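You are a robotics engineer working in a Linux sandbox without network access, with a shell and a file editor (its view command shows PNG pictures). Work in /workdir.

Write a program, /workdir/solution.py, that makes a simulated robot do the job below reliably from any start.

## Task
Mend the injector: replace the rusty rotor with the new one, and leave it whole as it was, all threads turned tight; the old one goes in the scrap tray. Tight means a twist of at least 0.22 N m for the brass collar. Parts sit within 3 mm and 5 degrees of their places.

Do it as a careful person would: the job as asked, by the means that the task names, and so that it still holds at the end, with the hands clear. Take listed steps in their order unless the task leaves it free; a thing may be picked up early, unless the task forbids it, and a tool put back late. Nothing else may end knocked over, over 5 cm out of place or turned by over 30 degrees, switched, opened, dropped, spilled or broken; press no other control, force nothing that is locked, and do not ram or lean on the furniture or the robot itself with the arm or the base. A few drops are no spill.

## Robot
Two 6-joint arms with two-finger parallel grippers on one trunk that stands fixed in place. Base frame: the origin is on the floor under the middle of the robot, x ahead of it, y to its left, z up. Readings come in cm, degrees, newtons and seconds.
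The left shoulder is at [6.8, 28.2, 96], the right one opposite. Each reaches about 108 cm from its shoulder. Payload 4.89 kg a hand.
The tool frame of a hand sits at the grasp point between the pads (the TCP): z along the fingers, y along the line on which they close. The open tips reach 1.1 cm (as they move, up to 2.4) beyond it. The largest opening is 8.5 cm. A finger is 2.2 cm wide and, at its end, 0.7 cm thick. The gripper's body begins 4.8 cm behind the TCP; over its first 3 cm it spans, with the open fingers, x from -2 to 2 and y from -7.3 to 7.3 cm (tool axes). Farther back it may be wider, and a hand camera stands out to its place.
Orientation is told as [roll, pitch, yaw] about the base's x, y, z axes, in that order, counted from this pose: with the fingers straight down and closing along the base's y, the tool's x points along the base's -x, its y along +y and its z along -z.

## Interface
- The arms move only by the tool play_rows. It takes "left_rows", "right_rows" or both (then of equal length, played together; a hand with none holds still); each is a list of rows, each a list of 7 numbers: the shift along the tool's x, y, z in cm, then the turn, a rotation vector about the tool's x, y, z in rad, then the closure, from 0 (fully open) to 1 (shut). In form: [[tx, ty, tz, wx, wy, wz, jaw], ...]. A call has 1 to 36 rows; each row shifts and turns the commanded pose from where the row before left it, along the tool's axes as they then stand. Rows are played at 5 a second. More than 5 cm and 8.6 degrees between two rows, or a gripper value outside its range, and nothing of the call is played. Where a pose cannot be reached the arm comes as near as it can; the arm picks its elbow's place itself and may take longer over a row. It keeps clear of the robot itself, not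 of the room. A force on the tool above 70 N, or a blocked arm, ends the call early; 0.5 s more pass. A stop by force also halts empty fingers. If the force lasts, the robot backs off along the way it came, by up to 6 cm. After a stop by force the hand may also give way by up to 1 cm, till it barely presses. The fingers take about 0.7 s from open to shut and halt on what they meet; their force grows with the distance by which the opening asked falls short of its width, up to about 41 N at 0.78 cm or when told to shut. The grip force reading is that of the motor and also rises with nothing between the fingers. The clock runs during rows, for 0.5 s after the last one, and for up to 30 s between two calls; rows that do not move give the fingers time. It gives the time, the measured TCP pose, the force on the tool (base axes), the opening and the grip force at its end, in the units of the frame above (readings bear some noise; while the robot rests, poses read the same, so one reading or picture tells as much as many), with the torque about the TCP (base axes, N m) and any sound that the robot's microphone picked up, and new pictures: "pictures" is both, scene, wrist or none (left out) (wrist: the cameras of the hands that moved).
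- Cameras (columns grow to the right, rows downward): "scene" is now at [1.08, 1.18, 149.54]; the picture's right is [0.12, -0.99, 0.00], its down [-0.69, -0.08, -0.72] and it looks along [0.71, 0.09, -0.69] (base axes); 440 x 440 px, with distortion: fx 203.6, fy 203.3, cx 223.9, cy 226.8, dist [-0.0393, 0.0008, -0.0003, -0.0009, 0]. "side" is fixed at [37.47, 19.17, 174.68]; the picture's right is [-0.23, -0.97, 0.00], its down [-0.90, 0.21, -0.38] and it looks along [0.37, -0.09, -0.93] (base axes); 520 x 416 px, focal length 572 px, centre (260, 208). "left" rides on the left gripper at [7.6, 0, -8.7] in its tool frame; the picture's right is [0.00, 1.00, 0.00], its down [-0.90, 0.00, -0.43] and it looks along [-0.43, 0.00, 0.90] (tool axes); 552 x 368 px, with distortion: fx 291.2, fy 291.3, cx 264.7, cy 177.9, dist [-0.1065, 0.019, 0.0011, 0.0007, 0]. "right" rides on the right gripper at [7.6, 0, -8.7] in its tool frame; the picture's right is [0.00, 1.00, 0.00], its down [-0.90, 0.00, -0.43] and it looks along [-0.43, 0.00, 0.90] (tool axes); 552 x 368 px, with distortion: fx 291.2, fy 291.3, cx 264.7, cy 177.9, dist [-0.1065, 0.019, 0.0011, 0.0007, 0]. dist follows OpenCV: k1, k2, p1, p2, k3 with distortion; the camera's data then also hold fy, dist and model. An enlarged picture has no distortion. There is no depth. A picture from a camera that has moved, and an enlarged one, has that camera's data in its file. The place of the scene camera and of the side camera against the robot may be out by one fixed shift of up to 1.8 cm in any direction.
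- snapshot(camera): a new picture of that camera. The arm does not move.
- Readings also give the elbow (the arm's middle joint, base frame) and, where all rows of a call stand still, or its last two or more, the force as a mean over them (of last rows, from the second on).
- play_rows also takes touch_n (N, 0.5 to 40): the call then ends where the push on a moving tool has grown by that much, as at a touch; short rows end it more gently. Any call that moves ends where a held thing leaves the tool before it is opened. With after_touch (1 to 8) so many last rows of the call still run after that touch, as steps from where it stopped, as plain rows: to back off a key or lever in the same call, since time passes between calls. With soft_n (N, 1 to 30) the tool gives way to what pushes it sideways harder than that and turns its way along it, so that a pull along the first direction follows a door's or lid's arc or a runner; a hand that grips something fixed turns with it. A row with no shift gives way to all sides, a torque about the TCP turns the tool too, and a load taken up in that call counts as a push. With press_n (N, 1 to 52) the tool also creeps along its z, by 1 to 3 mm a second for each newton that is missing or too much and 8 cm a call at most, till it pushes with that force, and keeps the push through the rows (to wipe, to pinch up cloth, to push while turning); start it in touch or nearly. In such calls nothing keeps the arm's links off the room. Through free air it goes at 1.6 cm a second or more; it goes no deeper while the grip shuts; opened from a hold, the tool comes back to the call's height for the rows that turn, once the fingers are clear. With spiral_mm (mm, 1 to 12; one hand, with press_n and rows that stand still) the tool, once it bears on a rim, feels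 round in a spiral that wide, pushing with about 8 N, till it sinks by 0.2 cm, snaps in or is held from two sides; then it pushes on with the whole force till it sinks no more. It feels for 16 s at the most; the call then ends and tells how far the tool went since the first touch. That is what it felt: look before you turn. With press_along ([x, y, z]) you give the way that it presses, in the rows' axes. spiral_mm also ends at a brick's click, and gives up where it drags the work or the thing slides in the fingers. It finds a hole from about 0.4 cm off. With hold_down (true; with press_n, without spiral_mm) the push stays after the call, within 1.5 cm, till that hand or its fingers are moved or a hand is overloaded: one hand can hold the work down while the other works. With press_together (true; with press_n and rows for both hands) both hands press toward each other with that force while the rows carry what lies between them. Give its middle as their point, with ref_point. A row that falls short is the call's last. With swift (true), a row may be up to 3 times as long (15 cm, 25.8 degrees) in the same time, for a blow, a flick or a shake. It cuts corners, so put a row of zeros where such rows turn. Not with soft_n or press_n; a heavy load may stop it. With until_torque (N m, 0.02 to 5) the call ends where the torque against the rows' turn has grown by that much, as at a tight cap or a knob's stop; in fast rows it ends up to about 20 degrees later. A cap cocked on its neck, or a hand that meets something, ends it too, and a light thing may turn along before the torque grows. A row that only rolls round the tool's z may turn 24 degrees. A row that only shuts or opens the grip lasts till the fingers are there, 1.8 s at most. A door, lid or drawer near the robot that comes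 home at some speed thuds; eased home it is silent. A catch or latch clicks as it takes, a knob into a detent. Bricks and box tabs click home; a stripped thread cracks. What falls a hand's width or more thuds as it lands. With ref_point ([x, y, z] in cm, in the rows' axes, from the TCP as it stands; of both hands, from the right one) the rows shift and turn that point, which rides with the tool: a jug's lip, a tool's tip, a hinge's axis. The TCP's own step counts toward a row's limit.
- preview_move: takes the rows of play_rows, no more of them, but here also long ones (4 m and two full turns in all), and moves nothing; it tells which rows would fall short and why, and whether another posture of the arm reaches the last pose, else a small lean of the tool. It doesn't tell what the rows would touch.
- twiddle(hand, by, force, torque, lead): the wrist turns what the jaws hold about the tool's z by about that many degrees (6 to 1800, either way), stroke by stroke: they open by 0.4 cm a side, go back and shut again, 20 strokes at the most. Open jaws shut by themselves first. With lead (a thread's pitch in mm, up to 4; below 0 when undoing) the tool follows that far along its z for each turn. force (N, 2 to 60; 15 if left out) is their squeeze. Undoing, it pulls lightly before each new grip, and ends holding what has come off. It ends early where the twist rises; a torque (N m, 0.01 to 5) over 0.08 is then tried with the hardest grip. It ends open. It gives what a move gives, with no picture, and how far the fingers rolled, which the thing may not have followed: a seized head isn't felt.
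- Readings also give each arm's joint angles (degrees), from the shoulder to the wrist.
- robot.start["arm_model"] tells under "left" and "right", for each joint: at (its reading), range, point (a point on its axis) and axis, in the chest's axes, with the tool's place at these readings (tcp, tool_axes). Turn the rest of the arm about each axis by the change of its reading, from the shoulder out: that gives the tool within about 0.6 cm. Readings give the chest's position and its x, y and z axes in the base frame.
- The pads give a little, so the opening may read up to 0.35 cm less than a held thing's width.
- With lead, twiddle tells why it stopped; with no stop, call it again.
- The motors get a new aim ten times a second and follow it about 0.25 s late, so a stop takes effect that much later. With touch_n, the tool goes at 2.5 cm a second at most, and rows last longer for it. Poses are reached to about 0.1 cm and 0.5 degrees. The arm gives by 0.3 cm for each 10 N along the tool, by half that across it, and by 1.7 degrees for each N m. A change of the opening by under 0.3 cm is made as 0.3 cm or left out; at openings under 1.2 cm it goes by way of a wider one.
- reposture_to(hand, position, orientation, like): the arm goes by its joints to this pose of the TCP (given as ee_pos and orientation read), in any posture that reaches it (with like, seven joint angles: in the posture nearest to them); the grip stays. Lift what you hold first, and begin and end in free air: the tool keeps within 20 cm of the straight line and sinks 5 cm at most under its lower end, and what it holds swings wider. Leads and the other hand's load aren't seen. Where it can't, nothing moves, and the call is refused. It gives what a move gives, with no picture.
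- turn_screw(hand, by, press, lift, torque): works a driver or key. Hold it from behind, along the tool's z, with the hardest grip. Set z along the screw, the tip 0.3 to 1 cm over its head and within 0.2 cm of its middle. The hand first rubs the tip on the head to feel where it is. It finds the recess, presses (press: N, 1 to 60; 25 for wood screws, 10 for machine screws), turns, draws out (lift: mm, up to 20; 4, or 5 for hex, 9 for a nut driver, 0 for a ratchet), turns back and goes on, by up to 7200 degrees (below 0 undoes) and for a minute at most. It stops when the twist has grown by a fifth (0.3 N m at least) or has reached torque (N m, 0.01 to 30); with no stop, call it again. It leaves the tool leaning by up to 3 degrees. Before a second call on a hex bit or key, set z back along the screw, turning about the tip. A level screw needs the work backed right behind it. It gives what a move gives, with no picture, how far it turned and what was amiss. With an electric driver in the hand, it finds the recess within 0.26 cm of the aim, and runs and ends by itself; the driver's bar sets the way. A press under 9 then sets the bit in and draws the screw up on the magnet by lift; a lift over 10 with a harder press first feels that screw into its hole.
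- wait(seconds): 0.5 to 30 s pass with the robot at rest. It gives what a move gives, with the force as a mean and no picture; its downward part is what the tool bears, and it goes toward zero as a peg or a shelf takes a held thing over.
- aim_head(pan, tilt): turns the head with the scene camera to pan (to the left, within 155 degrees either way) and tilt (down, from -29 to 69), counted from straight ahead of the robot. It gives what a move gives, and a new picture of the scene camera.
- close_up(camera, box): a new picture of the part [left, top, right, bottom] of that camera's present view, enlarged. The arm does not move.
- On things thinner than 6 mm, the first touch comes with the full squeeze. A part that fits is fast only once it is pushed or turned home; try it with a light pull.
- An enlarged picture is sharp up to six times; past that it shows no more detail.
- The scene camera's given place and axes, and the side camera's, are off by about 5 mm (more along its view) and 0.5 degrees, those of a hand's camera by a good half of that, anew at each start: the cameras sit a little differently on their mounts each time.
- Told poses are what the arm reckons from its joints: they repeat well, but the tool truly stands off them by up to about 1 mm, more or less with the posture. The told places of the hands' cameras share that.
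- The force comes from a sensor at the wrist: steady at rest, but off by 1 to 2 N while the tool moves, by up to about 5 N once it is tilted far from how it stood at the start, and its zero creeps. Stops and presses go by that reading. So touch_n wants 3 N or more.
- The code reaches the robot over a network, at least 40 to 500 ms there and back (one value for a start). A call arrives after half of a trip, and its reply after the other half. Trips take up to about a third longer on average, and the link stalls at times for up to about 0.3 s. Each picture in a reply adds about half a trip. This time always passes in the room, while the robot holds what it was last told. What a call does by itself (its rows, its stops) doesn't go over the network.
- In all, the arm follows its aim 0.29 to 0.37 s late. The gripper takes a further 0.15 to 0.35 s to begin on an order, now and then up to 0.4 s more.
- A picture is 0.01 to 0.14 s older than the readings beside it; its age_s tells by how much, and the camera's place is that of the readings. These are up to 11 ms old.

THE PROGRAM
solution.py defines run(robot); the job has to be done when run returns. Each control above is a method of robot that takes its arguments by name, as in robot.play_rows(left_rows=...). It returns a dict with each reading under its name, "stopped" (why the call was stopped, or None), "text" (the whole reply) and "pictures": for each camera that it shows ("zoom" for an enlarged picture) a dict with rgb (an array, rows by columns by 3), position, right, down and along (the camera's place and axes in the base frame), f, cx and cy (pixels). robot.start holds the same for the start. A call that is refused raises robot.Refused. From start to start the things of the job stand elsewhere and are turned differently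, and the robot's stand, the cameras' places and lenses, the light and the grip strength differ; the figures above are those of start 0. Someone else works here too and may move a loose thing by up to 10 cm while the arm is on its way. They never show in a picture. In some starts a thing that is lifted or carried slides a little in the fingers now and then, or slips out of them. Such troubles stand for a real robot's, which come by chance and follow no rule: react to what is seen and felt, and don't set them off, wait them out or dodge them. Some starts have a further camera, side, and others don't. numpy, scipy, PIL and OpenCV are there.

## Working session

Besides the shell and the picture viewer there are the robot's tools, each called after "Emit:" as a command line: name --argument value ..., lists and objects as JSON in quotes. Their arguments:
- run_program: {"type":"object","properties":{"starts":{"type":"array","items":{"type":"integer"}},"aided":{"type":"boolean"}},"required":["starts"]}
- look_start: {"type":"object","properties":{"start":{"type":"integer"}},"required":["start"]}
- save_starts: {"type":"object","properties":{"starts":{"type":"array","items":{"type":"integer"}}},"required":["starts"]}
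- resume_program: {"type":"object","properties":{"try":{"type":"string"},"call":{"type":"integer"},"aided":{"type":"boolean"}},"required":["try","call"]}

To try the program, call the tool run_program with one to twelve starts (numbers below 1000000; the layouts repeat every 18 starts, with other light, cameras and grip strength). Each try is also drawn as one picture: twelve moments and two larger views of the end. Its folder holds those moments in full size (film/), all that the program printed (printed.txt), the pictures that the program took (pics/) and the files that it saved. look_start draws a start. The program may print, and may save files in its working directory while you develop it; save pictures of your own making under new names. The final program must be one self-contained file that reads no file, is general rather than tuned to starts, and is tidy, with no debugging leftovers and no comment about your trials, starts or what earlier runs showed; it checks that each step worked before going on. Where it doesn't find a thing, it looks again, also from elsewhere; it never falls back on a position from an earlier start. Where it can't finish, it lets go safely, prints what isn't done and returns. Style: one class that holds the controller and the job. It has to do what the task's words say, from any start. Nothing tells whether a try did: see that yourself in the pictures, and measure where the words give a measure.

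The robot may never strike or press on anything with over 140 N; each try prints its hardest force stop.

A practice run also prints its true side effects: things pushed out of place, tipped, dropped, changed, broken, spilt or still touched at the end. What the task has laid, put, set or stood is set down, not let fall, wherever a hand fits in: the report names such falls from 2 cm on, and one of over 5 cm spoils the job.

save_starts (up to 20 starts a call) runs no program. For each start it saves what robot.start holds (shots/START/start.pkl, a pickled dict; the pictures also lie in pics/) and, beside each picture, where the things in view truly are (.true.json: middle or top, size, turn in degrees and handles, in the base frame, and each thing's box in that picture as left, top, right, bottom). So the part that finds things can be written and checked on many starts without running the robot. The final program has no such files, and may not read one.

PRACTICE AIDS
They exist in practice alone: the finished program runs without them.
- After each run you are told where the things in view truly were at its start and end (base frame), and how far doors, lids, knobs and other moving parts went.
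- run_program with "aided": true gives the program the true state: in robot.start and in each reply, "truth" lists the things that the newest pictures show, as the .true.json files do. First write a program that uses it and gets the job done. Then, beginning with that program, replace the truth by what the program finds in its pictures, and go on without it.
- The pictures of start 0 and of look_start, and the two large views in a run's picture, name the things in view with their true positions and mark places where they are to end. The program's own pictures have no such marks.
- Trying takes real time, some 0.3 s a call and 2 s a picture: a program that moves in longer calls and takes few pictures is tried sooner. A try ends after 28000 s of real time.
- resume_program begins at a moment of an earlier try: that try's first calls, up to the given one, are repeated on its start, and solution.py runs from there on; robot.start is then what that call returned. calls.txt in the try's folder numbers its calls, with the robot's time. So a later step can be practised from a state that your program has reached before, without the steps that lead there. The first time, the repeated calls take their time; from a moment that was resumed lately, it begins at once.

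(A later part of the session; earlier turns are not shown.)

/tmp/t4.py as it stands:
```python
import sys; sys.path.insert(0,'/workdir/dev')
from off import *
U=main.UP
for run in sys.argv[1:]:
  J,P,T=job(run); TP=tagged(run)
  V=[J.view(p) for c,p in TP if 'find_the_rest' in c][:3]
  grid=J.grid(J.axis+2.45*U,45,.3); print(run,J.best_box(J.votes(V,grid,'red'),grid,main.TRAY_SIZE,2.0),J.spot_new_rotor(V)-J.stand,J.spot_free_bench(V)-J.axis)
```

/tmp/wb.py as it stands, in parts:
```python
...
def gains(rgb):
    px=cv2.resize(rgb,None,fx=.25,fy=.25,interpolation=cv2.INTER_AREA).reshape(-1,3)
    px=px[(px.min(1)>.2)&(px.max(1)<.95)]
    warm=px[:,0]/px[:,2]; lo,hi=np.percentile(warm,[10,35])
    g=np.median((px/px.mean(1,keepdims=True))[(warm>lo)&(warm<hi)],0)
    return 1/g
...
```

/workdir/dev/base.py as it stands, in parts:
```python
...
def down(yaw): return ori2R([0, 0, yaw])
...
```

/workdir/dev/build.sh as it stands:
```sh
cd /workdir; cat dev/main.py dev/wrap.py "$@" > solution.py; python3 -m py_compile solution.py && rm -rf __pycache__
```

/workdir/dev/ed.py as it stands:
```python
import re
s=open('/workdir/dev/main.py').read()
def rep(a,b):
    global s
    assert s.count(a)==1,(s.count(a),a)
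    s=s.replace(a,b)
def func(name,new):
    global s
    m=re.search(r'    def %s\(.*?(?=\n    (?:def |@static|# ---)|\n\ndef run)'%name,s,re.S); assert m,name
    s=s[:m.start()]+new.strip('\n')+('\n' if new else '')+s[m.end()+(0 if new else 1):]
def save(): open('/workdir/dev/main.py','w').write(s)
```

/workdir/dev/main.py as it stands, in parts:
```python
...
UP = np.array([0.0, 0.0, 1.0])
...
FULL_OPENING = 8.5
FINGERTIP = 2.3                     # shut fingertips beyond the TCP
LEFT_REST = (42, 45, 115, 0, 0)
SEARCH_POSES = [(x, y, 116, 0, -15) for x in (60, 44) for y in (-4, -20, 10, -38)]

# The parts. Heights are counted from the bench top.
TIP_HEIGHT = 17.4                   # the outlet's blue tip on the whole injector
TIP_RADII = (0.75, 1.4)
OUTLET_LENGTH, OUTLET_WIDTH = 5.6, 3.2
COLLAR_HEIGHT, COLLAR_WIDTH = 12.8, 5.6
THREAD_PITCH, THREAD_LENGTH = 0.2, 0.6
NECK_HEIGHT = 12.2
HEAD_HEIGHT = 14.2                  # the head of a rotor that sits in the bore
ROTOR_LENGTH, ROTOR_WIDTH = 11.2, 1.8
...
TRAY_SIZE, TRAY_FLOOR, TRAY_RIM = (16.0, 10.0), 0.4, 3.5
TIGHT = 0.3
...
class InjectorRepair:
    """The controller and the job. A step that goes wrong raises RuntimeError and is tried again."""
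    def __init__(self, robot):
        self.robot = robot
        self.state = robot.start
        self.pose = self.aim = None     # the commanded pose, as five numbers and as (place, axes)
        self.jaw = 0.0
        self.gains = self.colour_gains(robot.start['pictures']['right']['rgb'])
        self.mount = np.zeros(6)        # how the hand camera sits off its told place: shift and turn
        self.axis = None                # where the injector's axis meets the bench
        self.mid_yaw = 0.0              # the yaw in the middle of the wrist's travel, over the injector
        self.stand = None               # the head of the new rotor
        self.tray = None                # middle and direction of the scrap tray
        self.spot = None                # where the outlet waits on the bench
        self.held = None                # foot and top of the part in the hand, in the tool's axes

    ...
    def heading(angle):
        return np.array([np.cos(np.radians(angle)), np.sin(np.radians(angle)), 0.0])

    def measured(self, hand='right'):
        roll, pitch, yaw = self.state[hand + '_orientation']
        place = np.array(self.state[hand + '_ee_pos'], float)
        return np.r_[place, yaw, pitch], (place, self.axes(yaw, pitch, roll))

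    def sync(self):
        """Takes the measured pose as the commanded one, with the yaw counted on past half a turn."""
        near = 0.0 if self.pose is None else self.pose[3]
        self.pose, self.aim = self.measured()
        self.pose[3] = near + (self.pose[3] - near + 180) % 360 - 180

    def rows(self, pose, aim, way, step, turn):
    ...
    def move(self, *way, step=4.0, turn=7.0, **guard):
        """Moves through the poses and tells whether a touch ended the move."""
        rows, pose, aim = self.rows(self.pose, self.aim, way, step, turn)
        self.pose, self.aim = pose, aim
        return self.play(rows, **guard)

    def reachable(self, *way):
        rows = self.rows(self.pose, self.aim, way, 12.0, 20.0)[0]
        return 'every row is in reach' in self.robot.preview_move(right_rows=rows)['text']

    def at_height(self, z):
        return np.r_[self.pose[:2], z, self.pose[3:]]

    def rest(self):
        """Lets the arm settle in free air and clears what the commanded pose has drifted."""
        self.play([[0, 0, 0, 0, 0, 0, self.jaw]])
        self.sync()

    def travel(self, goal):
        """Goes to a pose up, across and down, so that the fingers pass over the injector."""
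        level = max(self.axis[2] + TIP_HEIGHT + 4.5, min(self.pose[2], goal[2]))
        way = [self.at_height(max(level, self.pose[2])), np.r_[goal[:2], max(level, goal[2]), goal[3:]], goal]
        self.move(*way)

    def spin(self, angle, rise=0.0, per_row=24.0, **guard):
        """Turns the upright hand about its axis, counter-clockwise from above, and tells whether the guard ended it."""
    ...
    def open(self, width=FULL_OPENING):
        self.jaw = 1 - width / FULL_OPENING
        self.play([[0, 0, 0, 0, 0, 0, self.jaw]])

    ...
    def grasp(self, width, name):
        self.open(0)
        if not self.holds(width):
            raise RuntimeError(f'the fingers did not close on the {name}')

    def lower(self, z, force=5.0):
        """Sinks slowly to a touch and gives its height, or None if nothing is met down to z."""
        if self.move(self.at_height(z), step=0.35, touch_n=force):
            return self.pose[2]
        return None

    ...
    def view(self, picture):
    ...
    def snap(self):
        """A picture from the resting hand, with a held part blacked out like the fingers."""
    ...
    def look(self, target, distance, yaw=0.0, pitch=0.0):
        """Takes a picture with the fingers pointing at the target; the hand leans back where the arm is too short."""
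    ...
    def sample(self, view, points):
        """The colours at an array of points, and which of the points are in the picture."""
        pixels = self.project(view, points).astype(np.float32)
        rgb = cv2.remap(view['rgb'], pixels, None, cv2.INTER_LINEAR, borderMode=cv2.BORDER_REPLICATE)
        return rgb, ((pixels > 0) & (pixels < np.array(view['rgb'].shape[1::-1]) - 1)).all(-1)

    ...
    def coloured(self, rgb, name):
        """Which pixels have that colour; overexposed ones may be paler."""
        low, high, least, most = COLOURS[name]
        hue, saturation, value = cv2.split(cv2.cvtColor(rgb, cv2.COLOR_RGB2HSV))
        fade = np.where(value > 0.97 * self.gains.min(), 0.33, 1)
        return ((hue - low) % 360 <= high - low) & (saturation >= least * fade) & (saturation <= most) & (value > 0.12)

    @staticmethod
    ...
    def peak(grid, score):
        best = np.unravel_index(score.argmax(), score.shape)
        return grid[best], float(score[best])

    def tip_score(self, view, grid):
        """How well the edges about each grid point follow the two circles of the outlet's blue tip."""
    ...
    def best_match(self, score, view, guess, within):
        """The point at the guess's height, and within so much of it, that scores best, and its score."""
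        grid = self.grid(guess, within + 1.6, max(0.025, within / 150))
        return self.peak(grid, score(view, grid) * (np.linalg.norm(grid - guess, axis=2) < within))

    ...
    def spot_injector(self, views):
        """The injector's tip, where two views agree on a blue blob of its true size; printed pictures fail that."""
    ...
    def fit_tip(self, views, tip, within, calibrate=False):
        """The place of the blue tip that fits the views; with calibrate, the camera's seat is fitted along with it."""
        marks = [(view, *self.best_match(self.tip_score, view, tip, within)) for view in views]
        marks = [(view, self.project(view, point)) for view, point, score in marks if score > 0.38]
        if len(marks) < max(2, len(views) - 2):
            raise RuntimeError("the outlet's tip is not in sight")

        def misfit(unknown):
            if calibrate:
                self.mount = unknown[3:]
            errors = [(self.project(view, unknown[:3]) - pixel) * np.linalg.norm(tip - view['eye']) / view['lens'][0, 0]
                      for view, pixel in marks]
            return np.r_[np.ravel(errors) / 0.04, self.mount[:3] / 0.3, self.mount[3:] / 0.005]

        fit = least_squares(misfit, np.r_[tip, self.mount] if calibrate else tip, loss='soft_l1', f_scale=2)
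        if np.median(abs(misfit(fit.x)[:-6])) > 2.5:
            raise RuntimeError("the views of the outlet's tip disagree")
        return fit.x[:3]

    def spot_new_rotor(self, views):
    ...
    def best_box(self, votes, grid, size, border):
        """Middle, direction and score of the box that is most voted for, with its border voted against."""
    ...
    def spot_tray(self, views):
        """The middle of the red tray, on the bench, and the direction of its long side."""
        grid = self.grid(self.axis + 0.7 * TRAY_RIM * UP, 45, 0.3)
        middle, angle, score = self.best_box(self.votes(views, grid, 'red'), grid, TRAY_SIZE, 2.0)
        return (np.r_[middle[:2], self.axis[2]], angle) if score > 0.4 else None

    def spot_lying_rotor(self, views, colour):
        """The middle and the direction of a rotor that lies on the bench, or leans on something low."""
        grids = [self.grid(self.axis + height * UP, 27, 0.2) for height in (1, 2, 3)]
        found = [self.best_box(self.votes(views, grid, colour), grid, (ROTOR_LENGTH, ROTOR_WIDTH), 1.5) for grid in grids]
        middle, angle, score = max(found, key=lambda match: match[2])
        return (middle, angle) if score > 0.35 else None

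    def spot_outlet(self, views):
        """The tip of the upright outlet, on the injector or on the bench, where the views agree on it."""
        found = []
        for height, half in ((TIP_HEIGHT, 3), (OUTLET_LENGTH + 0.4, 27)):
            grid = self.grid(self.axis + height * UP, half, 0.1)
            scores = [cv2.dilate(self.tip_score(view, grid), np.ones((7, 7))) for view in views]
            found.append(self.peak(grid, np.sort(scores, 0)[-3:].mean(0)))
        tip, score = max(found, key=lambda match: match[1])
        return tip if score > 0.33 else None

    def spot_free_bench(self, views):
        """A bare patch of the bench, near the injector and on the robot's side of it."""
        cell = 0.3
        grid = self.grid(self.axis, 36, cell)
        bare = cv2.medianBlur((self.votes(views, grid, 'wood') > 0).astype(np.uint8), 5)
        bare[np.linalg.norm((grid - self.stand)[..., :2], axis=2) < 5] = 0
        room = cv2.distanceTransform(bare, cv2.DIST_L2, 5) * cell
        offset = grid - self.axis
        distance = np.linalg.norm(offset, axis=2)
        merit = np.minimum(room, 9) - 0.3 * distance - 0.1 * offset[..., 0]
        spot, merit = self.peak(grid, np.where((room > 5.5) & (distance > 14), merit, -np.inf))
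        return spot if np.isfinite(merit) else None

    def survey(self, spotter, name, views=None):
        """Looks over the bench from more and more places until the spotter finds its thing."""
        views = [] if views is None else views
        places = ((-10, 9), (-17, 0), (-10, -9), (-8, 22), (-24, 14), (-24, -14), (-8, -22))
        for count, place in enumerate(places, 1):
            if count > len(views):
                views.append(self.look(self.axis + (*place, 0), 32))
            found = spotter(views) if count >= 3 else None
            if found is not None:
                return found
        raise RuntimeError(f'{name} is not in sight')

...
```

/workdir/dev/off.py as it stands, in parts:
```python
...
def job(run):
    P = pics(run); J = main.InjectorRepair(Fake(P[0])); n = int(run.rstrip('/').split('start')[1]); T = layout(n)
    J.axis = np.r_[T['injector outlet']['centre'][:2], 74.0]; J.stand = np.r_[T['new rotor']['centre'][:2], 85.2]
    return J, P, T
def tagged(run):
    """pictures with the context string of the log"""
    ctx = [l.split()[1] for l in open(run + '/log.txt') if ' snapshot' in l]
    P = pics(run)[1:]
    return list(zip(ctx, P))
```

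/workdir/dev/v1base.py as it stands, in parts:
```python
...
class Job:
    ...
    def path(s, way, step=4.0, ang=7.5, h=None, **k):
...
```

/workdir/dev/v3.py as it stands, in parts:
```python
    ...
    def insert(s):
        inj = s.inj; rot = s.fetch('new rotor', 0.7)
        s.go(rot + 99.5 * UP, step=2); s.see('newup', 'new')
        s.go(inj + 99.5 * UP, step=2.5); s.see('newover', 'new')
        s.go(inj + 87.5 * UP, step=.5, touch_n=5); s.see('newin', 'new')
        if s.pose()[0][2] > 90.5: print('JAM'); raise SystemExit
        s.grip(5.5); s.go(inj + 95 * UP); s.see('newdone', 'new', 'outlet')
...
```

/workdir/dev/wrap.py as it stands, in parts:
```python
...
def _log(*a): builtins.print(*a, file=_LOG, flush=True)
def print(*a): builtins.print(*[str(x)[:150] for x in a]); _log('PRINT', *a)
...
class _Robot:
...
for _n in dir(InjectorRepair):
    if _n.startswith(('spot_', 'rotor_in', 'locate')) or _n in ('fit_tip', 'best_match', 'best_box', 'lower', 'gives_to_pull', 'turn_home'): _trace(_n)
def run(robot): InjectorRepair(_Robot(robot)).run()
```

```bash
cd /workdir; python3 - <<'E'
exec(open('/workdir/dev/ed.py').read())
func('spot_lying_rotor','''
    def spot_lying_rotor(self, views, colour):
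        """The middle and the direction of a fallen rotor: a bar of its colour that was not there at first."""
        found = []
        for height in (1, 2, 3):
            grid = self.grid(self.axis + height * UP, 27, 0.2)
            votes = np.where(self.votes(self.first_views, grid, colour) > 0, -0.5, self.votes(views, grid, colour))
            found.append(self.best_box(votes, grid, (ROTOR_LENGTH, ROTOR_WIDTH), 1.5))
        middle, angle, score = max(found, key=lambda match: match[2])
        return (middle, angle) if score > 0.45 else None
''')
func('spot_outlet','''
    def spot_outlet(self, views):
        """The tip of the upright outlet: on the injector, or on the bench where no such tip showed at first."""
        def agreed(views, grid):
            return np.sort([cv2.dilate(self.tip_score(view, grid), np.ones((7, 7))) for view in views], 0)[-3:].mean(0)

        top, bench = self.grid(self.axis + TIP_HEIGHT * UP, 3, 0.1), self.grid(self.axis + OUTLET_LENGTH * UP, 27, 0.1)
        found = self.peak(top, agreed(views, top)), self.peak(bench, agreed(views, bench) - agreed(self.first_views, bench))
        tip, score = max(found, key=lambda match: match[1])
        return tip if score > 0.35 else None
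''')
rep("""        self.spot = None                # where""","""        self.first_views = []           # the bench as it was found
        self.spot = None                # where""")
rep("""        views = []
        self.stand = self.survey(self.spot_new_rotor, 'the new rotor', views)""","""        self.first_views = views = []
        self.stand = self.survey(self.spot_new_rotor, 'the new rotor', views)""")
save()
E
cat > /tmp/t5.py <<'E'
import sys,time; sys.path.insert(0,'/workdir/dev')
from off import *
U=main.UP
def truth(run):
    out={}
    for l in [l for l in open(run+'/log.txt') if 'snapshot' in l][-3:]:
        for m in re.finditer(r'\| ([a-z ]+) \[(.*?)\] y(\S+) t(\d+)',l): out[m[1]]=(np.array(eval(m[2])),float(m[3]),int(m[4]))
    return out
for run in sys.argv[1:]:
  J,P,T=job(run); V=[J.view(p) for p in P[-3:]]; tr=truth(run); o=[run[9:]]
  J.first_views=[J.view(p) for c,p in tagged(run) if 'find_the_rest' in c]
  pk=J.peak; bb=J.best_box; sc=[]
  J.best_box=lambda *a:(lambda r:(sc.append(r[2]),r)[1])(bb(*a))
  for col,nm in (('rust','rusty rotor'),('steel','new rotor')):
    sc.clear(); r=J.spot_lying_rotor(V,col); t=tr.get(nm)
    o.append('%s %.2f %s'%(col,max(sc),r and (r[0]-t[0] if t else r[0])))
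  sc.clear(); J.peak=lambda *a:(lambda r:(sc.append(r[1]),r)[1])(pk(*a)); p=J.spot_outlet(V); t=tr['injector outlet']
  o.append('outlet %s %s t%d'%(np.array(sc),None if p is None else (p-t[0])[:2],t[2])); sc.clear(); p=J.spot_outlet(J.first_views); o.append('on top %.2f'%sc[0]); print(' | '.join(o))
E
python3 /tmp/t5.py runs/020_*
```

```text
start106 | rust 0.76 [ 0.  -0.5 -0.8] | steel 0.67 [-0.7 -0.5  0. ] | outlet [0.01 0.36] [ 18.5 -23.9] t106 | on top 0.59
start107 | rust 0.68 [-0.4 -0.   0.1] | steel 0.44 None | outlet [0.02 0.16] None t130 | on top 0.63
start108 | rust 0.72 [-0.6  0.   0.2] | steel 0.42 None | outlet [0.07 0.33] None t128 | on top 0.58
start109 | rust 0.64 [-0.5  0.5  0. ] | steel 0.69 [0.5 0.1 0. ] | outlet [0.05 0.18] None t127 | on top 0.56
start110 | rust -0.00 None | steel 0.63 [-0.9  0.   1. ] | outlet [0.02 0.6 ] [-0.5  0.6] t0 | on top 0.62
start111 | rust 0.81 [-0.4 -0.2  0. ] | steel 0.78 [-0.3 -0.1  0. ] | outlet [0.   0.64] [-0.6 -0.4] t0 | on top 0.53
start112 | rust 0.83 [ 0.3  0.2 -0.4] | steel 0.71 [-0.2 -0.8  0. ] | outlet [0.01 0.66] [-0.4 -0.6] t0 | on top 0.61
start113 | rust 0.81 [-0.3 -0.1  0.6] | steel 0.73 [-0.2 -0.3  1. ] | outlet [0.   0.63] [-0.4 -0.4] t0 | on top 0.60
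start114 | rust 0.84 [ 0.3 -0.2  0. ] | steel 0.78 [ 0.5 -0.5  0. ] | outlet [0.04 0.07] None t116 | on top 0.63
start115 | rust 0.79 [ 0.  -0.3  0. ] | steel 0.86 [-0.4 -0.5  1. ] | outlet [0.01 0.14] None t69 | on top 0.63
start116 | rust 0.00 None | steel 0.46 [13.3 15.3  1. ] | outlet [0.01 0.61] [-0.4 -0.2] t0 | on top 0.55
start55 | rust 0.68 [-0.1  0.3 -1.1] | steel 0.72 [44.1 41.2 76. ] | outlet [0.   0.46] [-0.5 -0.6] t0 | on top 0.47
```

```bash
cd /workdir; cat > /tmp/t6.py <<'E'
import sys; sys.path.insert(0,'/workdir/dev')
from off import *
U=main.UP; rows=[]
for n in (55,116,106):
  run=f'runs/020_start{n}'; J,P,T=job(run); V=[J.view(p) for p in P[-3:]]; F=[J.view(p) for c,p in tagged(run) if 'find_the_rest' in c]
  print(len(F),[v['eye'] for v in F],[v['eye'] for v in V])
  g=J.grid(J.axis+2*U,27,.2); a=J.votes(F,g,'steel'); b=J.votes(V,g,'steel'); im=J.sample(V[0],g)[0]; i0=J.sample(F[0],g)[0]
  rows.append(np.hstack([i0/i0.max(),im/im.max(),np.dstack([a]*3)/2+.5,np.dstack([b]*3)/2+.5]))
cv2.imwrite('/tmp/m.png',(np.vstack(rows)[:,:,::-1]*255).astype(np.uint8))
E
python3 /tmp/t6.py
```

```text
3 [array([ 56.56,   5.96, 114.48]), array([ 49.57,  -3.12, 114.47]), array([ 56.62, -12.04, 114.54])] [array([ 56.51,   5.95, 114.51]), array([ 49.57,  -3.15, 114.6 ]), array([ 56.53, -12.06, 114.51])]
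3 [array([ 63.98,   6.19, 114.59]), array([ 56.8 ,  -2.92, 114.43]), array([ 63.85, -11.77, 114.51])] [array([ 63.87,   6.1 , 114.56]), array([ 56.9 ,  -2.87, 114.5 ]), array([ 63.81, -11.81, 114.51])]
3 [array([ 63.53,  -7.93, 114.35]), array([ 56.6 , -17.04, 114.7 ]), array([ 63.53, -26.09, 114.5 ])] [array([ 63.61,  -8.13, 114.61]), array([ 56.56, -17.06, 114.59]), array([ 63.55, -26.06, 114.57])]
```

View /tmp/m.png

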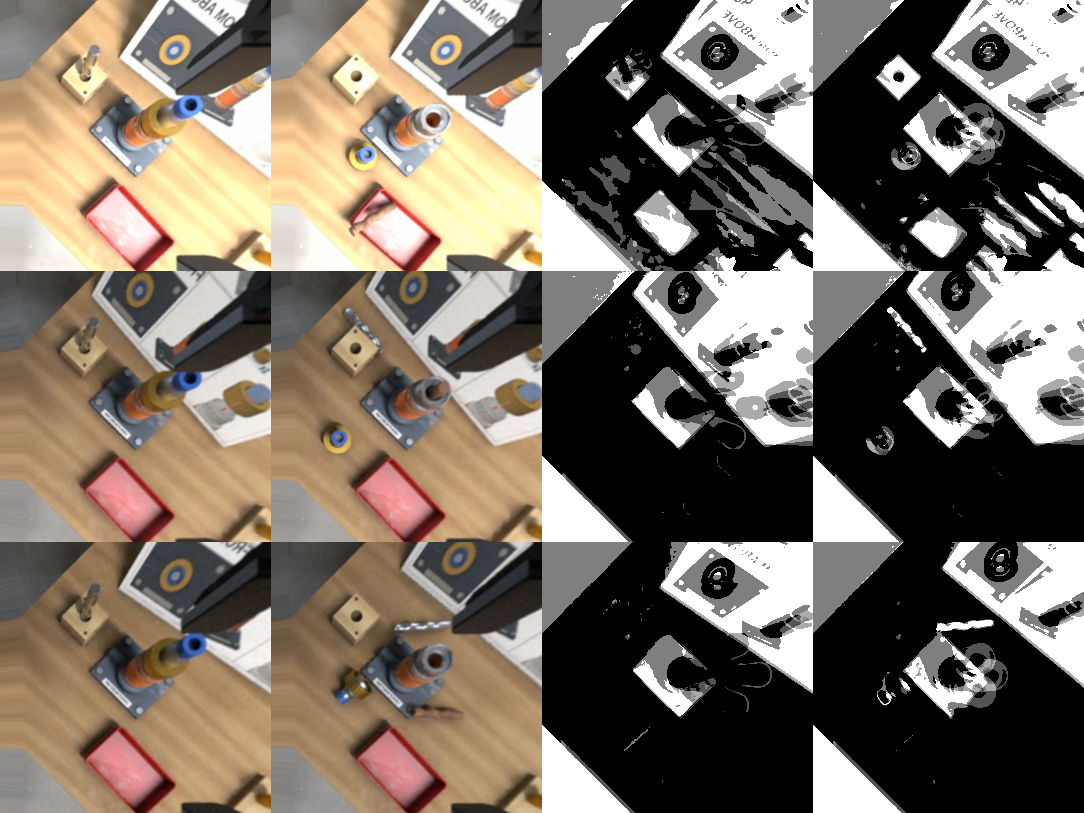

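```bash
cd /workdir; python3 - <<'E'
exec(open('/workdir/dev/ed.py').read())
rep("""        fade = np.where(value > 0.97 * self.gains.min(), 0.33, 1)
        return ((hue - low) % 360 <= high - low) & (saturation >= least * fade) & (saturation <= most) & (value > 0.12)
""","""        saturation = np.where(value > 0.97 * self.gains.min(), np.maximum(saturation, np.minimum(3 * saturation, 0.45)), saturation)
        return ((hue - low) % 360 <= high - low) & (saturation >= least) & (saturation <= most) & (value > 0.12)
""")
rep("np.where(self.votes(self.first_views, grid, colour) > 0, -0.5, self.votes(views, grid, colour))",
    "np.where(cv2.blur(self.votes(self.first_views, grid, colour), (7, 7)) > -0.4, -0.5, self.votes(views, grid, colour))")
rep("""        def agreed(views, grid):
            return np.sort([cv2.dilate(self.tip_score(view, grid), np.ones((7, 7))) for view in views], 0)[-3:].mean(0)
""","""        def agreed(views, grid, slack=7):
            scores = [cv2.dilate(self.tip_score(view, grid), np.ones((slack, slack))) for view in views]
            return np.sort(scores, 0)[-3:].mean(0)
""")
rep("agreed(self.first_views, bench))","agreed(self.first_views, bench, 31))")
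save()
E
python3 /tmp/t5.py runs/020_*;  python3 /tmp/t4.py runs/019_start55
```

```text
start106 | rust 0.76 [-0.6 -0.5  0.2] | steel 0.65 [-0.7 -0.5  0. ] | outlet [0.01 0.34] None t106 | on top 0.59
start107 | rust 0.69 [-0.4 -0.   0.1] | steel 0.37 None | outlet [0.02 0.16] None t130 | on top 0.63
start108 | rust 0.72 [-0.6  0.   0.2] | steel 0.39 None | outlet [0.07 0.16] None t128 | on top 0.58
start109 | rust 0.66 [-0.5  0.5  0. ] | steel 0.66 [0.3 0.1 0. ] | outlet [0.05 0.11] None t127 | on top 0.56
start110 | rust 0.00 None | steel 0.63 [-0.9  0.   1. ] | outlet [0.02 0.6 ] [-0.5  0.6] t0 | on top 0.62
start111 | rust 0.89 [-0.6 -0.2  0. ] | steel 0.77 [-0.3 -0.1  0. ] | outlet [0.   0.64] [-0.6 -0.4] t0 | on top 0.53
start112 | rust 0.83 [ 0.3  0.2 -0.4] | steel 0.71 [-0.2 -0.8  0. ] | outlet [0.01 0.66] [-0.4 -0.6] t0 | on top 0.61
start113 | rust 0.81 [ 0.1  0.1 -0.4] | steel 0.77 [-0.4 -0.3  1. ] | outlet [0.   0.63] [-0.4 -0.4] t0 | on top 0.60
start114 | rust 0.86 [ 0.3 -0.2  0. ] | steel 0.77 [ 0.5 -0.5  0. ] | outlet [0.04 0.07] None t116 | on top 0.63
start115 | rust 0.79 [ 0.  -0.3  0. ] | steel 0.86 [-0.4 -0.5  1. ] | outlet [0.01 0.14] None t69 | on top 0.63
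start116 | rust 0.00 None | steel 0.45 [13.3 15.3  1. ] | outlet [0.01 0.61] [-0.4 -0.2] t0 | on top 0.55
start55 | rust 0.69 [-0.1  0.3 -1.1] | steel 0.00 None | outlet [0.   0.46] [-0.5 -0.4] t0 | on top 0.47
runs/019_start55 (array([72.7 , 15.8 , 76.45]), 48, 0.6157152056694031) [-0.3 -0.1  0. ] [-14.1   6.    0. ]
```

```bash
cd /workdir; python3 - <<'E'
exec(open('/workdir/dev/ed.py').read())
rep("""        self.stand = None               # the head of the new rotor
""","""        self.collar_height = None       # the top of the tight collar, as the fingers feel it
        self.block = None               # the head of the new rotor as it stands in its block
""")
rep("""        self.first_views = []           # the bench as it was found
        self.spot = None                # where the outlet waits on the bench
""","""        self.outlet = None              # where the outlet's tip was last
        self.first_views = []           # the bench as it was found
""")
rep("(grid - self.stand)","(grid - self.block)")
rep("return (middle, angle) if score > 0.45 else None","return (middle, angle) if score > 0.5 else None")
rep("return tip if score > 0.35 else None","return tip if score > 0.4 else None")
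rep("""        saturation = np.where(value > 0.97 * self.gains.min(), np.maximum(saturation, np.minimum(3 * saturation, 0.45)), saturation)
""","""        blown = value > 0.97 * self.gains.min()
        saturation = np.maximum(saturation, blown * np.minimum(3 * saturation, 0.45))
""")
rep("""        if len(marks) < max(2, len(views) - 2):
            raise RuntimeError("the outlet's tip is not in sight")
""","""        if len(marks) < max(2, len(views) - 2):
            return None
""")
rep("""        if np.median(abs(misfit(fit.x)[:-6])) > 2.5:
            raise RuntimeError("the views of the outlet's tip disagree")
        return fit.x[:3]
""","""        return fit.x[:3] if np.median(abs(misfit(fit.x)[:-6])) < 2.5 else None
""")
rep('''    def spot_outlet(self, views):''','''    def head_end(self, views, middle, angle):
        """Which way the head of a lying steel rotor points: its shine runs straight, that of the worm does not."""
        along, across = np.meshgrid(np.arange(3.7, 5.2, 0.1), np.arange(-0.7, 0.71, 0.1))

        def ripple(way):
            strip = middle + along[..., None] * self.heading(way) + across[..., None] * self.heading(way + 90)
            return sum(self.sample(view, strip)[0].std(1).mean() for view in views)

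        return min(angle, angle + 180, key=ripple)

    def spot_outlet(self, views):''')
i=s.index("    def survey(self")
s=s[:i]+'''    def survey(self, spotter, views=None):
        """Looks over the bench from more and more places until the spotter finds its thing; None if it never does."""
        views = [] if views is None else views
        for count, place in enumerate(SURVEY_PLACES, 1):
            if count > len(views):
                views.append(self.look(self.axis + (*place, 0), 32))
            found = spotter(views) if count >= 3 else None
            if found is not None:
                return found
        return None

    @staticmethod
    def need(found, name):
        if found is None:
            raise RuntimeError(f'{name} is not in sight')
        return found

    def find_free_bench(self):
        return self.need(self.survey(self.spot_free_bench), 'a free place on the bench')

    def find_tray(self, views=None):
        self.tray = self.need(self.survey(self.spot_tray, views), 'the scrap tray')

    def find_outlet(self):
        """Measures the outlet's tip where it was last, or else where a survey finds it."""
        def measure(tip):
            distance = max(7, self.axis[2] + HEAD_HEIGHT + 2 - tip[2])
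            return self.fit_tip([self.look(tip, distance, yaw) for yaw in (70, -60, 0)], tip, 2.0)

        tip = measure(self.outlet)
        if tip is None:
            tip = measure(self.need(self.survey(self.spot_outlet), 'an upright outlet'))
        self.outlet = self.need(tip, "the outlet's tip")

    def find_fallen_rotor(self, colour, name, views):
        """The middle and the direction of a lying rotor, and close views of it."""
        rough = self.need(self.survey(lambda views: self.spot_lying_rotor(views, colour), views), name)
        close = [self.look(rough[0], HEAD_HEIGHT + 2, yaw) for yaw in (50, -50, 0)]
        return (*(self.spot_lying_rotor(close, colour) or rough), close)

    def in_tray(self, middle, angle=0.0, length=0.0):
        """Whether a thing of that length lies within the tray's rim."""
        ends = middle + np.outer((0.5, -0.5), length * self.heading(angle)) - self.tray[0]
        sides = np.array([self.heading(self.tray[1]), self.heading(self.tray[1] + 90)])
        return bool(np.all(abs(ends @ sides.T) < np.array(TRAY_SIZE) / 2))

    # ---------------------------------------------------------------- handling

    def over_injector(self, height, yaw=0.0):
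        return np.r_[self.axis + height * UP, yaw, 0]

    def feel_height(self, expected, opening):
        """The height of what the fingers, that far open, meet as they sink over the injector; None if nothing."""
        level = expected + FINGERTIP
        self.travel(self.over_injector(level + 6))
        self.open(opening)
        self.rest()
        touched = self.move(self.over_injector(level + 1.2), step=0.5, touch_n=4)
        touch = self.pose[2] if touched else self.lower(self.axis[2] + level - 0.9, 4)
        self.move(self.over_injector(level + 6))
        self.open()
        return None if touch is None else touch - self.axis[2] - FINGERTIP

    def pick(self, foot, top, width, name):
        """Grips the part that reaches from foot to top, and tries it with a short lift."""
        place, axes = self.aim
        self.grasp(width, name)
        if self.move(self.pose + [0, 0, 1.5, 0, 0], step=0.4, touch_n=20):
            raise RuntimeError(f'{name} is stuck')
        self.held = (np.array([foot, top]) - place) @ axes

    def reach(self, grip, name):
        self.rest()
        if self.move(grip, step=0.5, touch_n=5):
            raise RuntimeError(f'the fingers met something on the way to {name}')

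    def take_upright(self, top, length, width, depth, name):
        """Grips a standing part from above, with the fingertips so deep; beside the injector the hand turns edge on."""
        dx, dy, _ = self.axis - top
        yaw = np.clip(np.degrees(np.arctan2(dy, dx)), -130, 130) if 4 < np.hypot(dx, dy) < 12 else 0
        self.open(width + 2.5)
        self.travel(np.r_[self.axis[2] * UP + (top[0], top[1], max(top[2] - self.axis[2] + 3.5, HEAD_HEIGHT)), yaw, 0])
        self.reach(np.r_[top + (FINGERTIP - depth) * UP, yaw, 0], name)
        self.pick(top - length * UP, top, width, name)

    def take_lying(self, middle, grips, name):
        """Picks up a lying rotor by the first grip that has room: (the way to its top, distance from its middle)."""
        flat = np.r_[middle[:2], self.axis[2] + 1]
        for (yaw, along), pitch in itertools.product(grips, (20, 8)):
            yaw = self.mid_yaw + (yaw - self.mid_yaw + 180) % 360 - 180
            grip = np.r_[flat + along * self.heading(yaw) - 1.75 * self.axes(yaw, pitch)[:, 2], yaw, pitch]
            above = grip + [0, 0, TIP_HEIGHT + 2, 0, 0]
            if not self.reachable(above, grip):
                continue
            self.open(ROTOR_WIDTH + 2.2)
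            self.travel(above)
            self.rest()
            self.move(grip - [0, 0, 1, 0, 0], step=0.5, touch_n=4)
            if self.pose[2] - grip[2] < middle[2] - flat[2] + 0.5:
                self.move(self.pose + [0, 0, 0.4, 0, 0])
                self.pick(*(flat + np.outer((-0.5, 0.5), ROTOR_LENGTH * self.heading(yaw))), ROTOR_WIDTH, name)
                self.move(above, step=2)
                return
            self.move(above)
        raise RuntimeError(f'the fingers find no room by {name}')

    def upright_pitch(self):
        """The pitch of the hand at which the held part stands upright."""
        x, _, z = self.held[1] - self.held[0]
        return np.degrees(np.arctan2(x, -z))

    def holding_at(self, point, share, yaw=0.0, tilt=0.0):
        """The pose that brings the held part's foot (share 0), middle (0.5) or top (1) to the point, at that tilt."""
        part, pitch = self.held[0] + share * (self.held[1] - self.held[0]), self.upright_pitch() + tilt
        return np.r_[point - self.axes(yaw, pitch) @ part, yaw, pitch]

    def carry(self, seat, level, above):
        """Carries the part upright, with its foot at that height, until it hangs so far above the seat."""
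        high = self.holding_at(np.r_[seat[:2], self.axis[2] + level], 0)
        self.move(self.at_height(max(high[2], self.pose[2])), step=2)
        self.move(high, self.holding_at(seat + above * UP, 0), step=2.5)
        self.rest()
        self.move(self.holding_at(seat + above * UP, 0))

    def let_go(self, play):
        self.held = None
        self.open(min(FULL_OPENING, self.state['right_width'] + play))

    def stand(self, seat, slack):
        """Stands the held part on the seat; it may touch down too early by the slack."""
        self.carry(seat, HEAD_HEIGHT + 3.3, slack + 1.3)
        low = self.holding_at(seat, 0)[2]
        touch = self.lower(low - 1, 6)
        if touch is None or touch > low + slack:
            raise RuntimeError('the part did not come down on its place')
        self.let_go(2.5)

    def hover_level(self, middle, angle):
        """Swings the held rotor level, about along the angle, well above the point; gives the pose that lays it there."""
        for off, half in itertools.product((0, 8, -8, 15, -15, 20, -20), (-180, 0)):
            low = self.holding_at(middle + UP, 0.5, angle + half + off, 90)
            high = low + [0, 0, 13, 0, 0]
            shares = ((0.45, 0.45, 0.1, 0.12, 0.33), (0.8, 0.8, 0.8, 0.45, 1), (1, 1, 1, 1, 1))
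            way = [self.pose + (high - self.pose) * share for share in shares]
            if abs(low[3] - self.mid_yaw) < 150 and self.reachable(*way, low):
                self.move(*way, step=2.5, turn=6)
                return low
        raise RuntimeError('the place to lay the rotor is out of reach')

    def lay(self, middle, angle):
        low = self.hover_level(middle, angle)
        self.move(low + [0, 0, 5, 0, 0], step=2.5)
        touch = self.lower(low[2] - 1.5, 4)
        if touch is None or touch > low[2] + 2.4:
            raise RuntimeError('the rotor did not come down on its place')
        self.let_go(1.5)
        self.move(low + [0, 0, 13, 0, 0])

    def back_off(self):
        """Frees the hand, setting a part that it still carries down on the bench, and takes it clear of the work."""
        self.sync()
        if self.held is None or self.state['right_width'] < 1:
            self.let_go(2)
        if self.axis is None:
            return
        self.move(self.at_height(max(self.pose[2], self.axis[2] + TIP_HEIGHT + 10)), step=2.5)
        if self.held is not None and self.upright_pitch() < -45:
            self.lay(self.find_free_bench(), self.tray[1])
        elif self.held is not None:
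            self.stand(self.find_free_bench(), 3.5)
        self.travel(self.over_injector(TIP_HEIGHT + 12) - [10, 0, 0, 0, 0])
        self.open()

    # ---------------------------------------------------------------- the job

    def find_injector(self):
        """Finds the injector, then measures its axis and the camera's seat from all round the tip."""
        views, tip = [self.snap()], None
        for pose in SEARCH_POSES:
            if tip is None and self.reachable(pose):
                self.move(pose)
                views.append(self.snap())
                tip = self.spot_injector(views)
        self.axis = self.need(tip, 'the injector') - TIP_HEIGHT * UP
        views = [self.look(tip + (-4, side, 0), 16) for side in (7, -7)]
        tip = self.need(self.spot_injector(views), 'the injector')
        self.axis = tip - TIP_HEIGHT * UP
        views += [self.look(tip, 5, pitch=-35), self.look(tip, 5)]
        self.mid_yaw = self.state['right_joint angles'][-1]
        views += [self.look(tip, 5, self.mid_yaw + angle) for angle in (70, 135, -75, -135)]
        for within in (1.8, 0.5):
            tip = self.need(self.fit_tip(views, tip, within, calibrate=True), "the outlet's tip")
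        self.outlet, self.axis = tip, tip - TIP_HEIGHT * UP

    def look_round(self):
        self.first_views = []
        self.block = self.need(self.survey(self.spot_new_rotor, self.first_views), 'the new rotor')
        self.find_tray(self.first_views)
        self.collar_height = self.feel_height(COLLAR_HEIGHT, OUTLET_WIDTH + 0.9)
        if self.collar_height is None or abs(self.collar_height - COLLAR_HEIGHT) > 0.8:
            raise RuntimeError('the collar is not felt where it should be')

    def reach_for_collar(self, height, yaw):
        self.open(COLLAR_WIDTH + 1.3)
        self.travel(self.over_injector(TIP_HEIGHT + 1, yaw))
        self.reach(self.over_injector(height, yaw), 'the collar')

    def undo_collar(self):
        """Turns the collar, three quarters of a turn at a time, until a light pull lifts it."""
        self.reach_for_collar(COLLAR_HEIGHT + 0.3, self.mid_yaw - 135)
        for stroke in range(9):
            self.grasp(COLLAR_WIDTH, 'the collar')
            self.spin(270, 0.75 * THREAD_PITCH * (stroke < 4))
            free = self.gives_to_pull()
            self.open(COLLAR_WIDTH + 1.3)
            if free:
                return
            self.spin(-270)
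        raise RuntimeError('the collar does not come off its thread')

    def gives_to_pull(self):
        start, before = self.pose, self.state['right_ee_pos'][2]
        self.move(start + [0, 0, 0.5, 0, 0])
        rise = self.state['right_ee_pos'][2] - before
        self.move(start)
        return rise > 0.12

    def take_outlet(self):
        """The collar comes along, hanging on the outlet's flange."""
        self.take_upright(self.outlet, OUTLET_LENGTH, OUTLET_WIDTH, 3.5, 'the outlet')

    def outlet_is_aside(self):
        self.find_outlet()
        return self.outlet[2] < self.axis[2] + NECK_HEIGHT and not self.in_tray(self.outlet)

    def put_outlet_aside(self):
        if self.outlet_is_aside():
            return
        if not self.in_tray(self.outlet):
            self.undo_collar()
        spot = self.find_free_bench()
        self.take_outlet()
        self.stand(spot, 3.5)
        self.outlet = spot + OUTLET_LENGTH * UP
        if not self.outlet_is_aside():
            raise RuntimeError('the outlet does not stand on the bench')

    def draw_old_rotor(self, head):
        """Grips the rotor's head from the side, so that the hand can lay it flat, and draws it up."""
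        for yaw in (5, 15, -5, 25, 35):
            axes = self.axes(yaw, -70)
            grip = np.r_[head - 0.35 * UP - 1.2 * axes[:, 2], yaw, -70]
            before = grip - np.r_[5 * axes[:, 2], 0, 0]
            above = before + [0, 0, 8, 0, 0]
            clear = abs((self.block - head) @ self.heading(yaw + 90)) > 7.5 or (self.block - head) @ self.heading(yaw) > 0
            if clear and self.reachable(above, before, grip):
                break
        else:
            raise RuntimeError('there is no way to reach the rusty rotor')
        self.open(ROTOR_WIDTH + 2.7)
        self.move(self.at_height(max(above[2], self.pose[2])), above, before)
        self.reach(grip, 'the rusty rotor')
        self.pick(head - ROTOR_LENGTH * UP, head, ROTOR_WIDTH, 'the rusty rotor')
        self.move(grip + [0, 0, ROTOR_LENGTH, 0, 0], step=1.5)

    def scrap_old_rotor(self):
        height = self.feel_height(HEAD_HEIGHT, 0)
        if height is None:
            views = []
            self.find_tray(views)
            middle, angle, _ = self.find_fallen_rotor('rust', 'the rusty rotor', views)
            if self.in_tray(middle, angle, ROTOR_LENGTH):
                return
            ways = sorted((angle, angle + 180), key=lambda way: self.heading(way)[0])
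            self.take_lying(middle, [(way, along) for along in (0, 3, 4.6) for way in ways], 'the rusty rotor')
        else:
            self.draw_old_rotor(self.axis + height * UP)
        self.hover_level(self.tray[0] + TRAY_FLOOR * UP, self.tray[1])
        self.find_tray_below()
        self.lay(self.tray[0] + TRAY_FLOOR * UP, self.tray[1])
        rotor = self.spot_lying_rotor([self.snap()], 'rust')
        if rotor is None or not self.in_tray(*rotor, ROTOR_LENGTH):
            raise RuntimeError('the rusty rotor is not seen in the tray')

    def find_tray_below(self):
        self.tray = self.spot_tray([self.snap()])
        if self.tray is None:
            self.find_tray()

    def take_new_rotor(self):
        views = []
        head = self.survey(self.spot_new_rotor, views)
        if head is None:
            middle, angle, close = self.find_fallen_rotor('steel', 'the new rotor', views)
            self.take_lying(middle, [(self.head_end(close, middle, angle), ROTOR_LENGTH / 2 - 0.6)], 'the new rotor')
            self.move(self.over_injector(TIP_HEIGHT + 8) - [5, 0, 0, 0, 0], step=2.5)
            return
        heads = [self.best_match(self.head_score, self.look(head, 9, yaw), head, 1.5) for yaw in (-80, 70, 0)]
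        heads = [head for head, score in heads if score > 0.35]
        if len(heads) < 2:
            raise RuntimeError("the new rotor's head is not seen from close by")
        self.take_upright(np.mean(heads, 0), ROTOR_LENGTH, ROTOR_WIDTH, 1.6, 'the new rotor')

    def rotor_is_seated(self):
        height = self.feel_height(HEAD_HEIGHT, 0)
        return height is not None and height < HEAD_HEIGHT + 0.5

    def fit_new_rotor(self):
        """Feels for the bore along the one line on which the rotor can swing in the fingers, then lets it down."""
        if self.rotor_is_seated():
            return
        self.take_new_rotor()
        mouth = self.axis + NECK_HEIGHT * UP
        for shift in (0, 0.6, -0.6, 1.2, -1.2):
            self.carry(mouth + (shift, 0, 0), NECK_HEIGHT + 2.3, 2.3)
            if self.lower(self.holding_at(mouth, 0)[2] - 2) is None:
                break
        else:
            raise RuntimeError('the new rotor does not find the bore')
        seat = self.holding_at(self.axis + HEAD_HEIGHT * UP, 1)
        self.move(np.r_[seat[:2], self.pose[2:]], step=0.4)
        touch = self.lower(seat[2] - 1)
        if touch is None or touch > seat[2] + 1.5:
            raise RuntimeError('the new rotor did not go down the bore')
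        self.let_go(2.5)
        if not self.rotor_is_seated():
            raise RuntimeError('the new rotor does not sit in the bore')

    def outlet_is_home(self):
        self.find_outlet()
        return np.linalg.norm(self.outlet - self.axis - TIP_HEIGHT * UP) < 0.3

    def put_outlet_back(self):
        if self.outlet_is_home():
            return
        self.take_outlet()
        self.stand(self.axis + (TIP_HEIGHT - OUTLET_LENGTH) * UP, 2)
        self.outlet = self.axis + TIP_HEIGHT * UP
        if not self.outlet_is_home():
            raise RuntimeError('the outlet does not sit on the neck')

    def tighten_collar(self):
        """Runs the collar down its thread, turns it home and feels that it sits as low as it did."""
        self.reach_for_collar(COLLAR_HEIGHT + THREAD_LENGTH + 0.2, self.mid_yaw + 135)
        for stroke in range(7):
            self.grasp(COLLAR_WIDTH, 'the collar')
            seated = self.spin(-270, -0.75 * THREAD_PITCH * (stroke < 4), per_row=16, until_torque=0.12)
            self.open(COLLAR_WIDTH + 1.3)
            self.spin(self.mid_yaw + 135 - self.pose[3] + 0.1)
            if seated and self.turn_home():
                break
        else:
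            raise RuntimeError('the collar does not get tight')
        height = self.feel_height(COLLAR_HEIGHT, OUTLET_WIDTH + 0.9)
        if height is not None and height > self.collar_height + 0.25:
            self.undo_collar()
            raise RuntimeError('the collar went on askew')

    def turn_home(self):
        """Turns on in small steps while reading the twist, and tells whether the collar got tight."""
        idle = self.state['right_ft_torque'][2]
        self.grasp(COLLAR_WIDTH, 'the collar')
        tight = False
        for _ in range(8):
            self.spin(-8, per_row=4)
            tight = self.state['right_ft_torque'][2] - idle > TIGHT
            if tight:
                self.spin(-14, per_row=4)
                break
        self.open(COLLAR_WIDTH + 1.3)
        self.spin(self.mid_yaw + 135 - self.pose[3])
        return tight

    def attempt(self, name, step):
        for count in range(TRIES):
            try:
                if count:
                    self.back_off()
                step()
                return True
            except (RuntimeError, self.robot.Refused) as trouble:
                print(f'{name}: {trouble}')
        return False

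    def run(self):
        self.sync()
        self.robot.play_rows(left_rows=self.rows(*self.measured('left'), [LEFT_REST], 4.0, 7.0)[0])
        steps = [('find the injector', self.find_injector),
                 ('find the new rotor, the tray and the collar', self.look_round),
                 ('undo the collar and put the outlet aside', self.put_outlet_aside),
                 ('lay the rusty rotor in the scrap tray', self.scrap_old_rotor),
                 ('fit the new rotor', self.fit_new_rotor),
                 ('put the outlet back', self.put_outlet_back),
                 ('tighten the collar', self.tighten_collar)]
        while steps and self.attempt(*steps[0]):
            steps.pop(0)
        self.attempt('take the hand away', self.back_off)
        print('Not done: ' + '; '.join(name for name, _ in steps) if steps else 'The injector is mended.')


def run(robot):
    InjectorRepair(robot).run()
'''
rep("""raise RuntimeError(f'the fingers did not close on the {name}')""","""raise RuntimeError(f'the fingers did not close on {name}')""")
rep("""SEARCH_POSES = [(x, y, 116, 0, -15) for x in (60, 44) for y in (-4, -20, 10, -38)]
""","""SEARCH_POSES = [(x, y, 116, 0, -15) for x in (60, 44) for y in (-4, -20, 10, -38)]
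SURVEY_PLACES = ((-10, 9), (-17, 0), (-10, -9), (-8, 22), (-24, 14), (-24, -14), (-8, -22))     # from the injector
TRIES = 6
""")
rep("""        self.travel(np.r_[self.axis[2] * UP + (top[0], top[1], max(top[2] - self.axis[2] + 3.5, HEAD_HEIGHT)), yaw, 0])
""","""        self.travel(np.r_[top[:2], max(top[2] + 3.5, self.axis[2] + HEAD_HEIGHT), yaw, 0])
""")
rep("""        self.find_tray_below()
""","""        self.tray = self.spot_tray([self.snap()]) or self.need(self.survey(self.spot_tray), 'the scrap tray')
""")
func('find_tray_below','')
save()
E
python3 - <<'E'
s=open('/workdir/dev/wrap.py').read()
s=s.replace("('spot_', 'rotor_in', 'locate')) or _n in ('fit_tip', 'best_match', 'best_box', 'lower', 'gives_to_pull', 'turn_home')","('spot_', 'feel_', 'in_tray')) or _n in ('fit_tip', 'best_match', 'best_box', 'lower', 'gives_to_pull', 'turn_home', 'head_end')")
open('/workdir/dev/wrap.py','w').write(s)
E
cat > dev/dropx.py <<'E'


# ---- dev test of the recoveries: my own code lets one part go mid-carry, once
import random
KINDS = ['scrap_old_rotor', 'fit_new_rotor', 'put_outlet_aside', 'put_outlet_back']
def _drop_play(self, rows, **g):
    ctx = [f.function for f in inspect.stack()[1:7]]
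    if self.armed in ctx and self.held is not None and len(rows) > 5 and ('carry' in ctx or 'hover_level' in ctx) and abs(np.array(rows)[:, :2]).sum() > 5:
        lo = 3 if 'outlet_aside' in self.armed else 0; hi = 2 if 'back' in self.armed else len(rows) - 3
        self.armed = None; k = self.rng.randrange(lo, hi)
        j = 1 - (self.state['right_width'] + 1.6) / 8.5
        rows = rows[:k] + [r[:6] + [j] for r in rows[k:k + 4]]
        self.state = self.robot.play_rows(right_rows=rows); self.sync(); self.open(0); _log('DROPPED at row', k)
        raise RuntimeError('test drop')
    return _play(self, rows, **g)
_play = InjectorRepair.play; InjectorRepair.play = _drop_play
def run(robot):
    J = InjectorRepair(_Robot(robot)); J.rng = random.Random(int(robot.start['pictures']['right']['rgb'].sum())); J.armed = J.rng.choice(KINDS[:2] * 2 + KINDS[2:])
    J.run()
E
dev/build.sh; python3 -m pyflakes dev/main.py 2>&1 | head
```

```text
python3.13: No module named pyflakes
```

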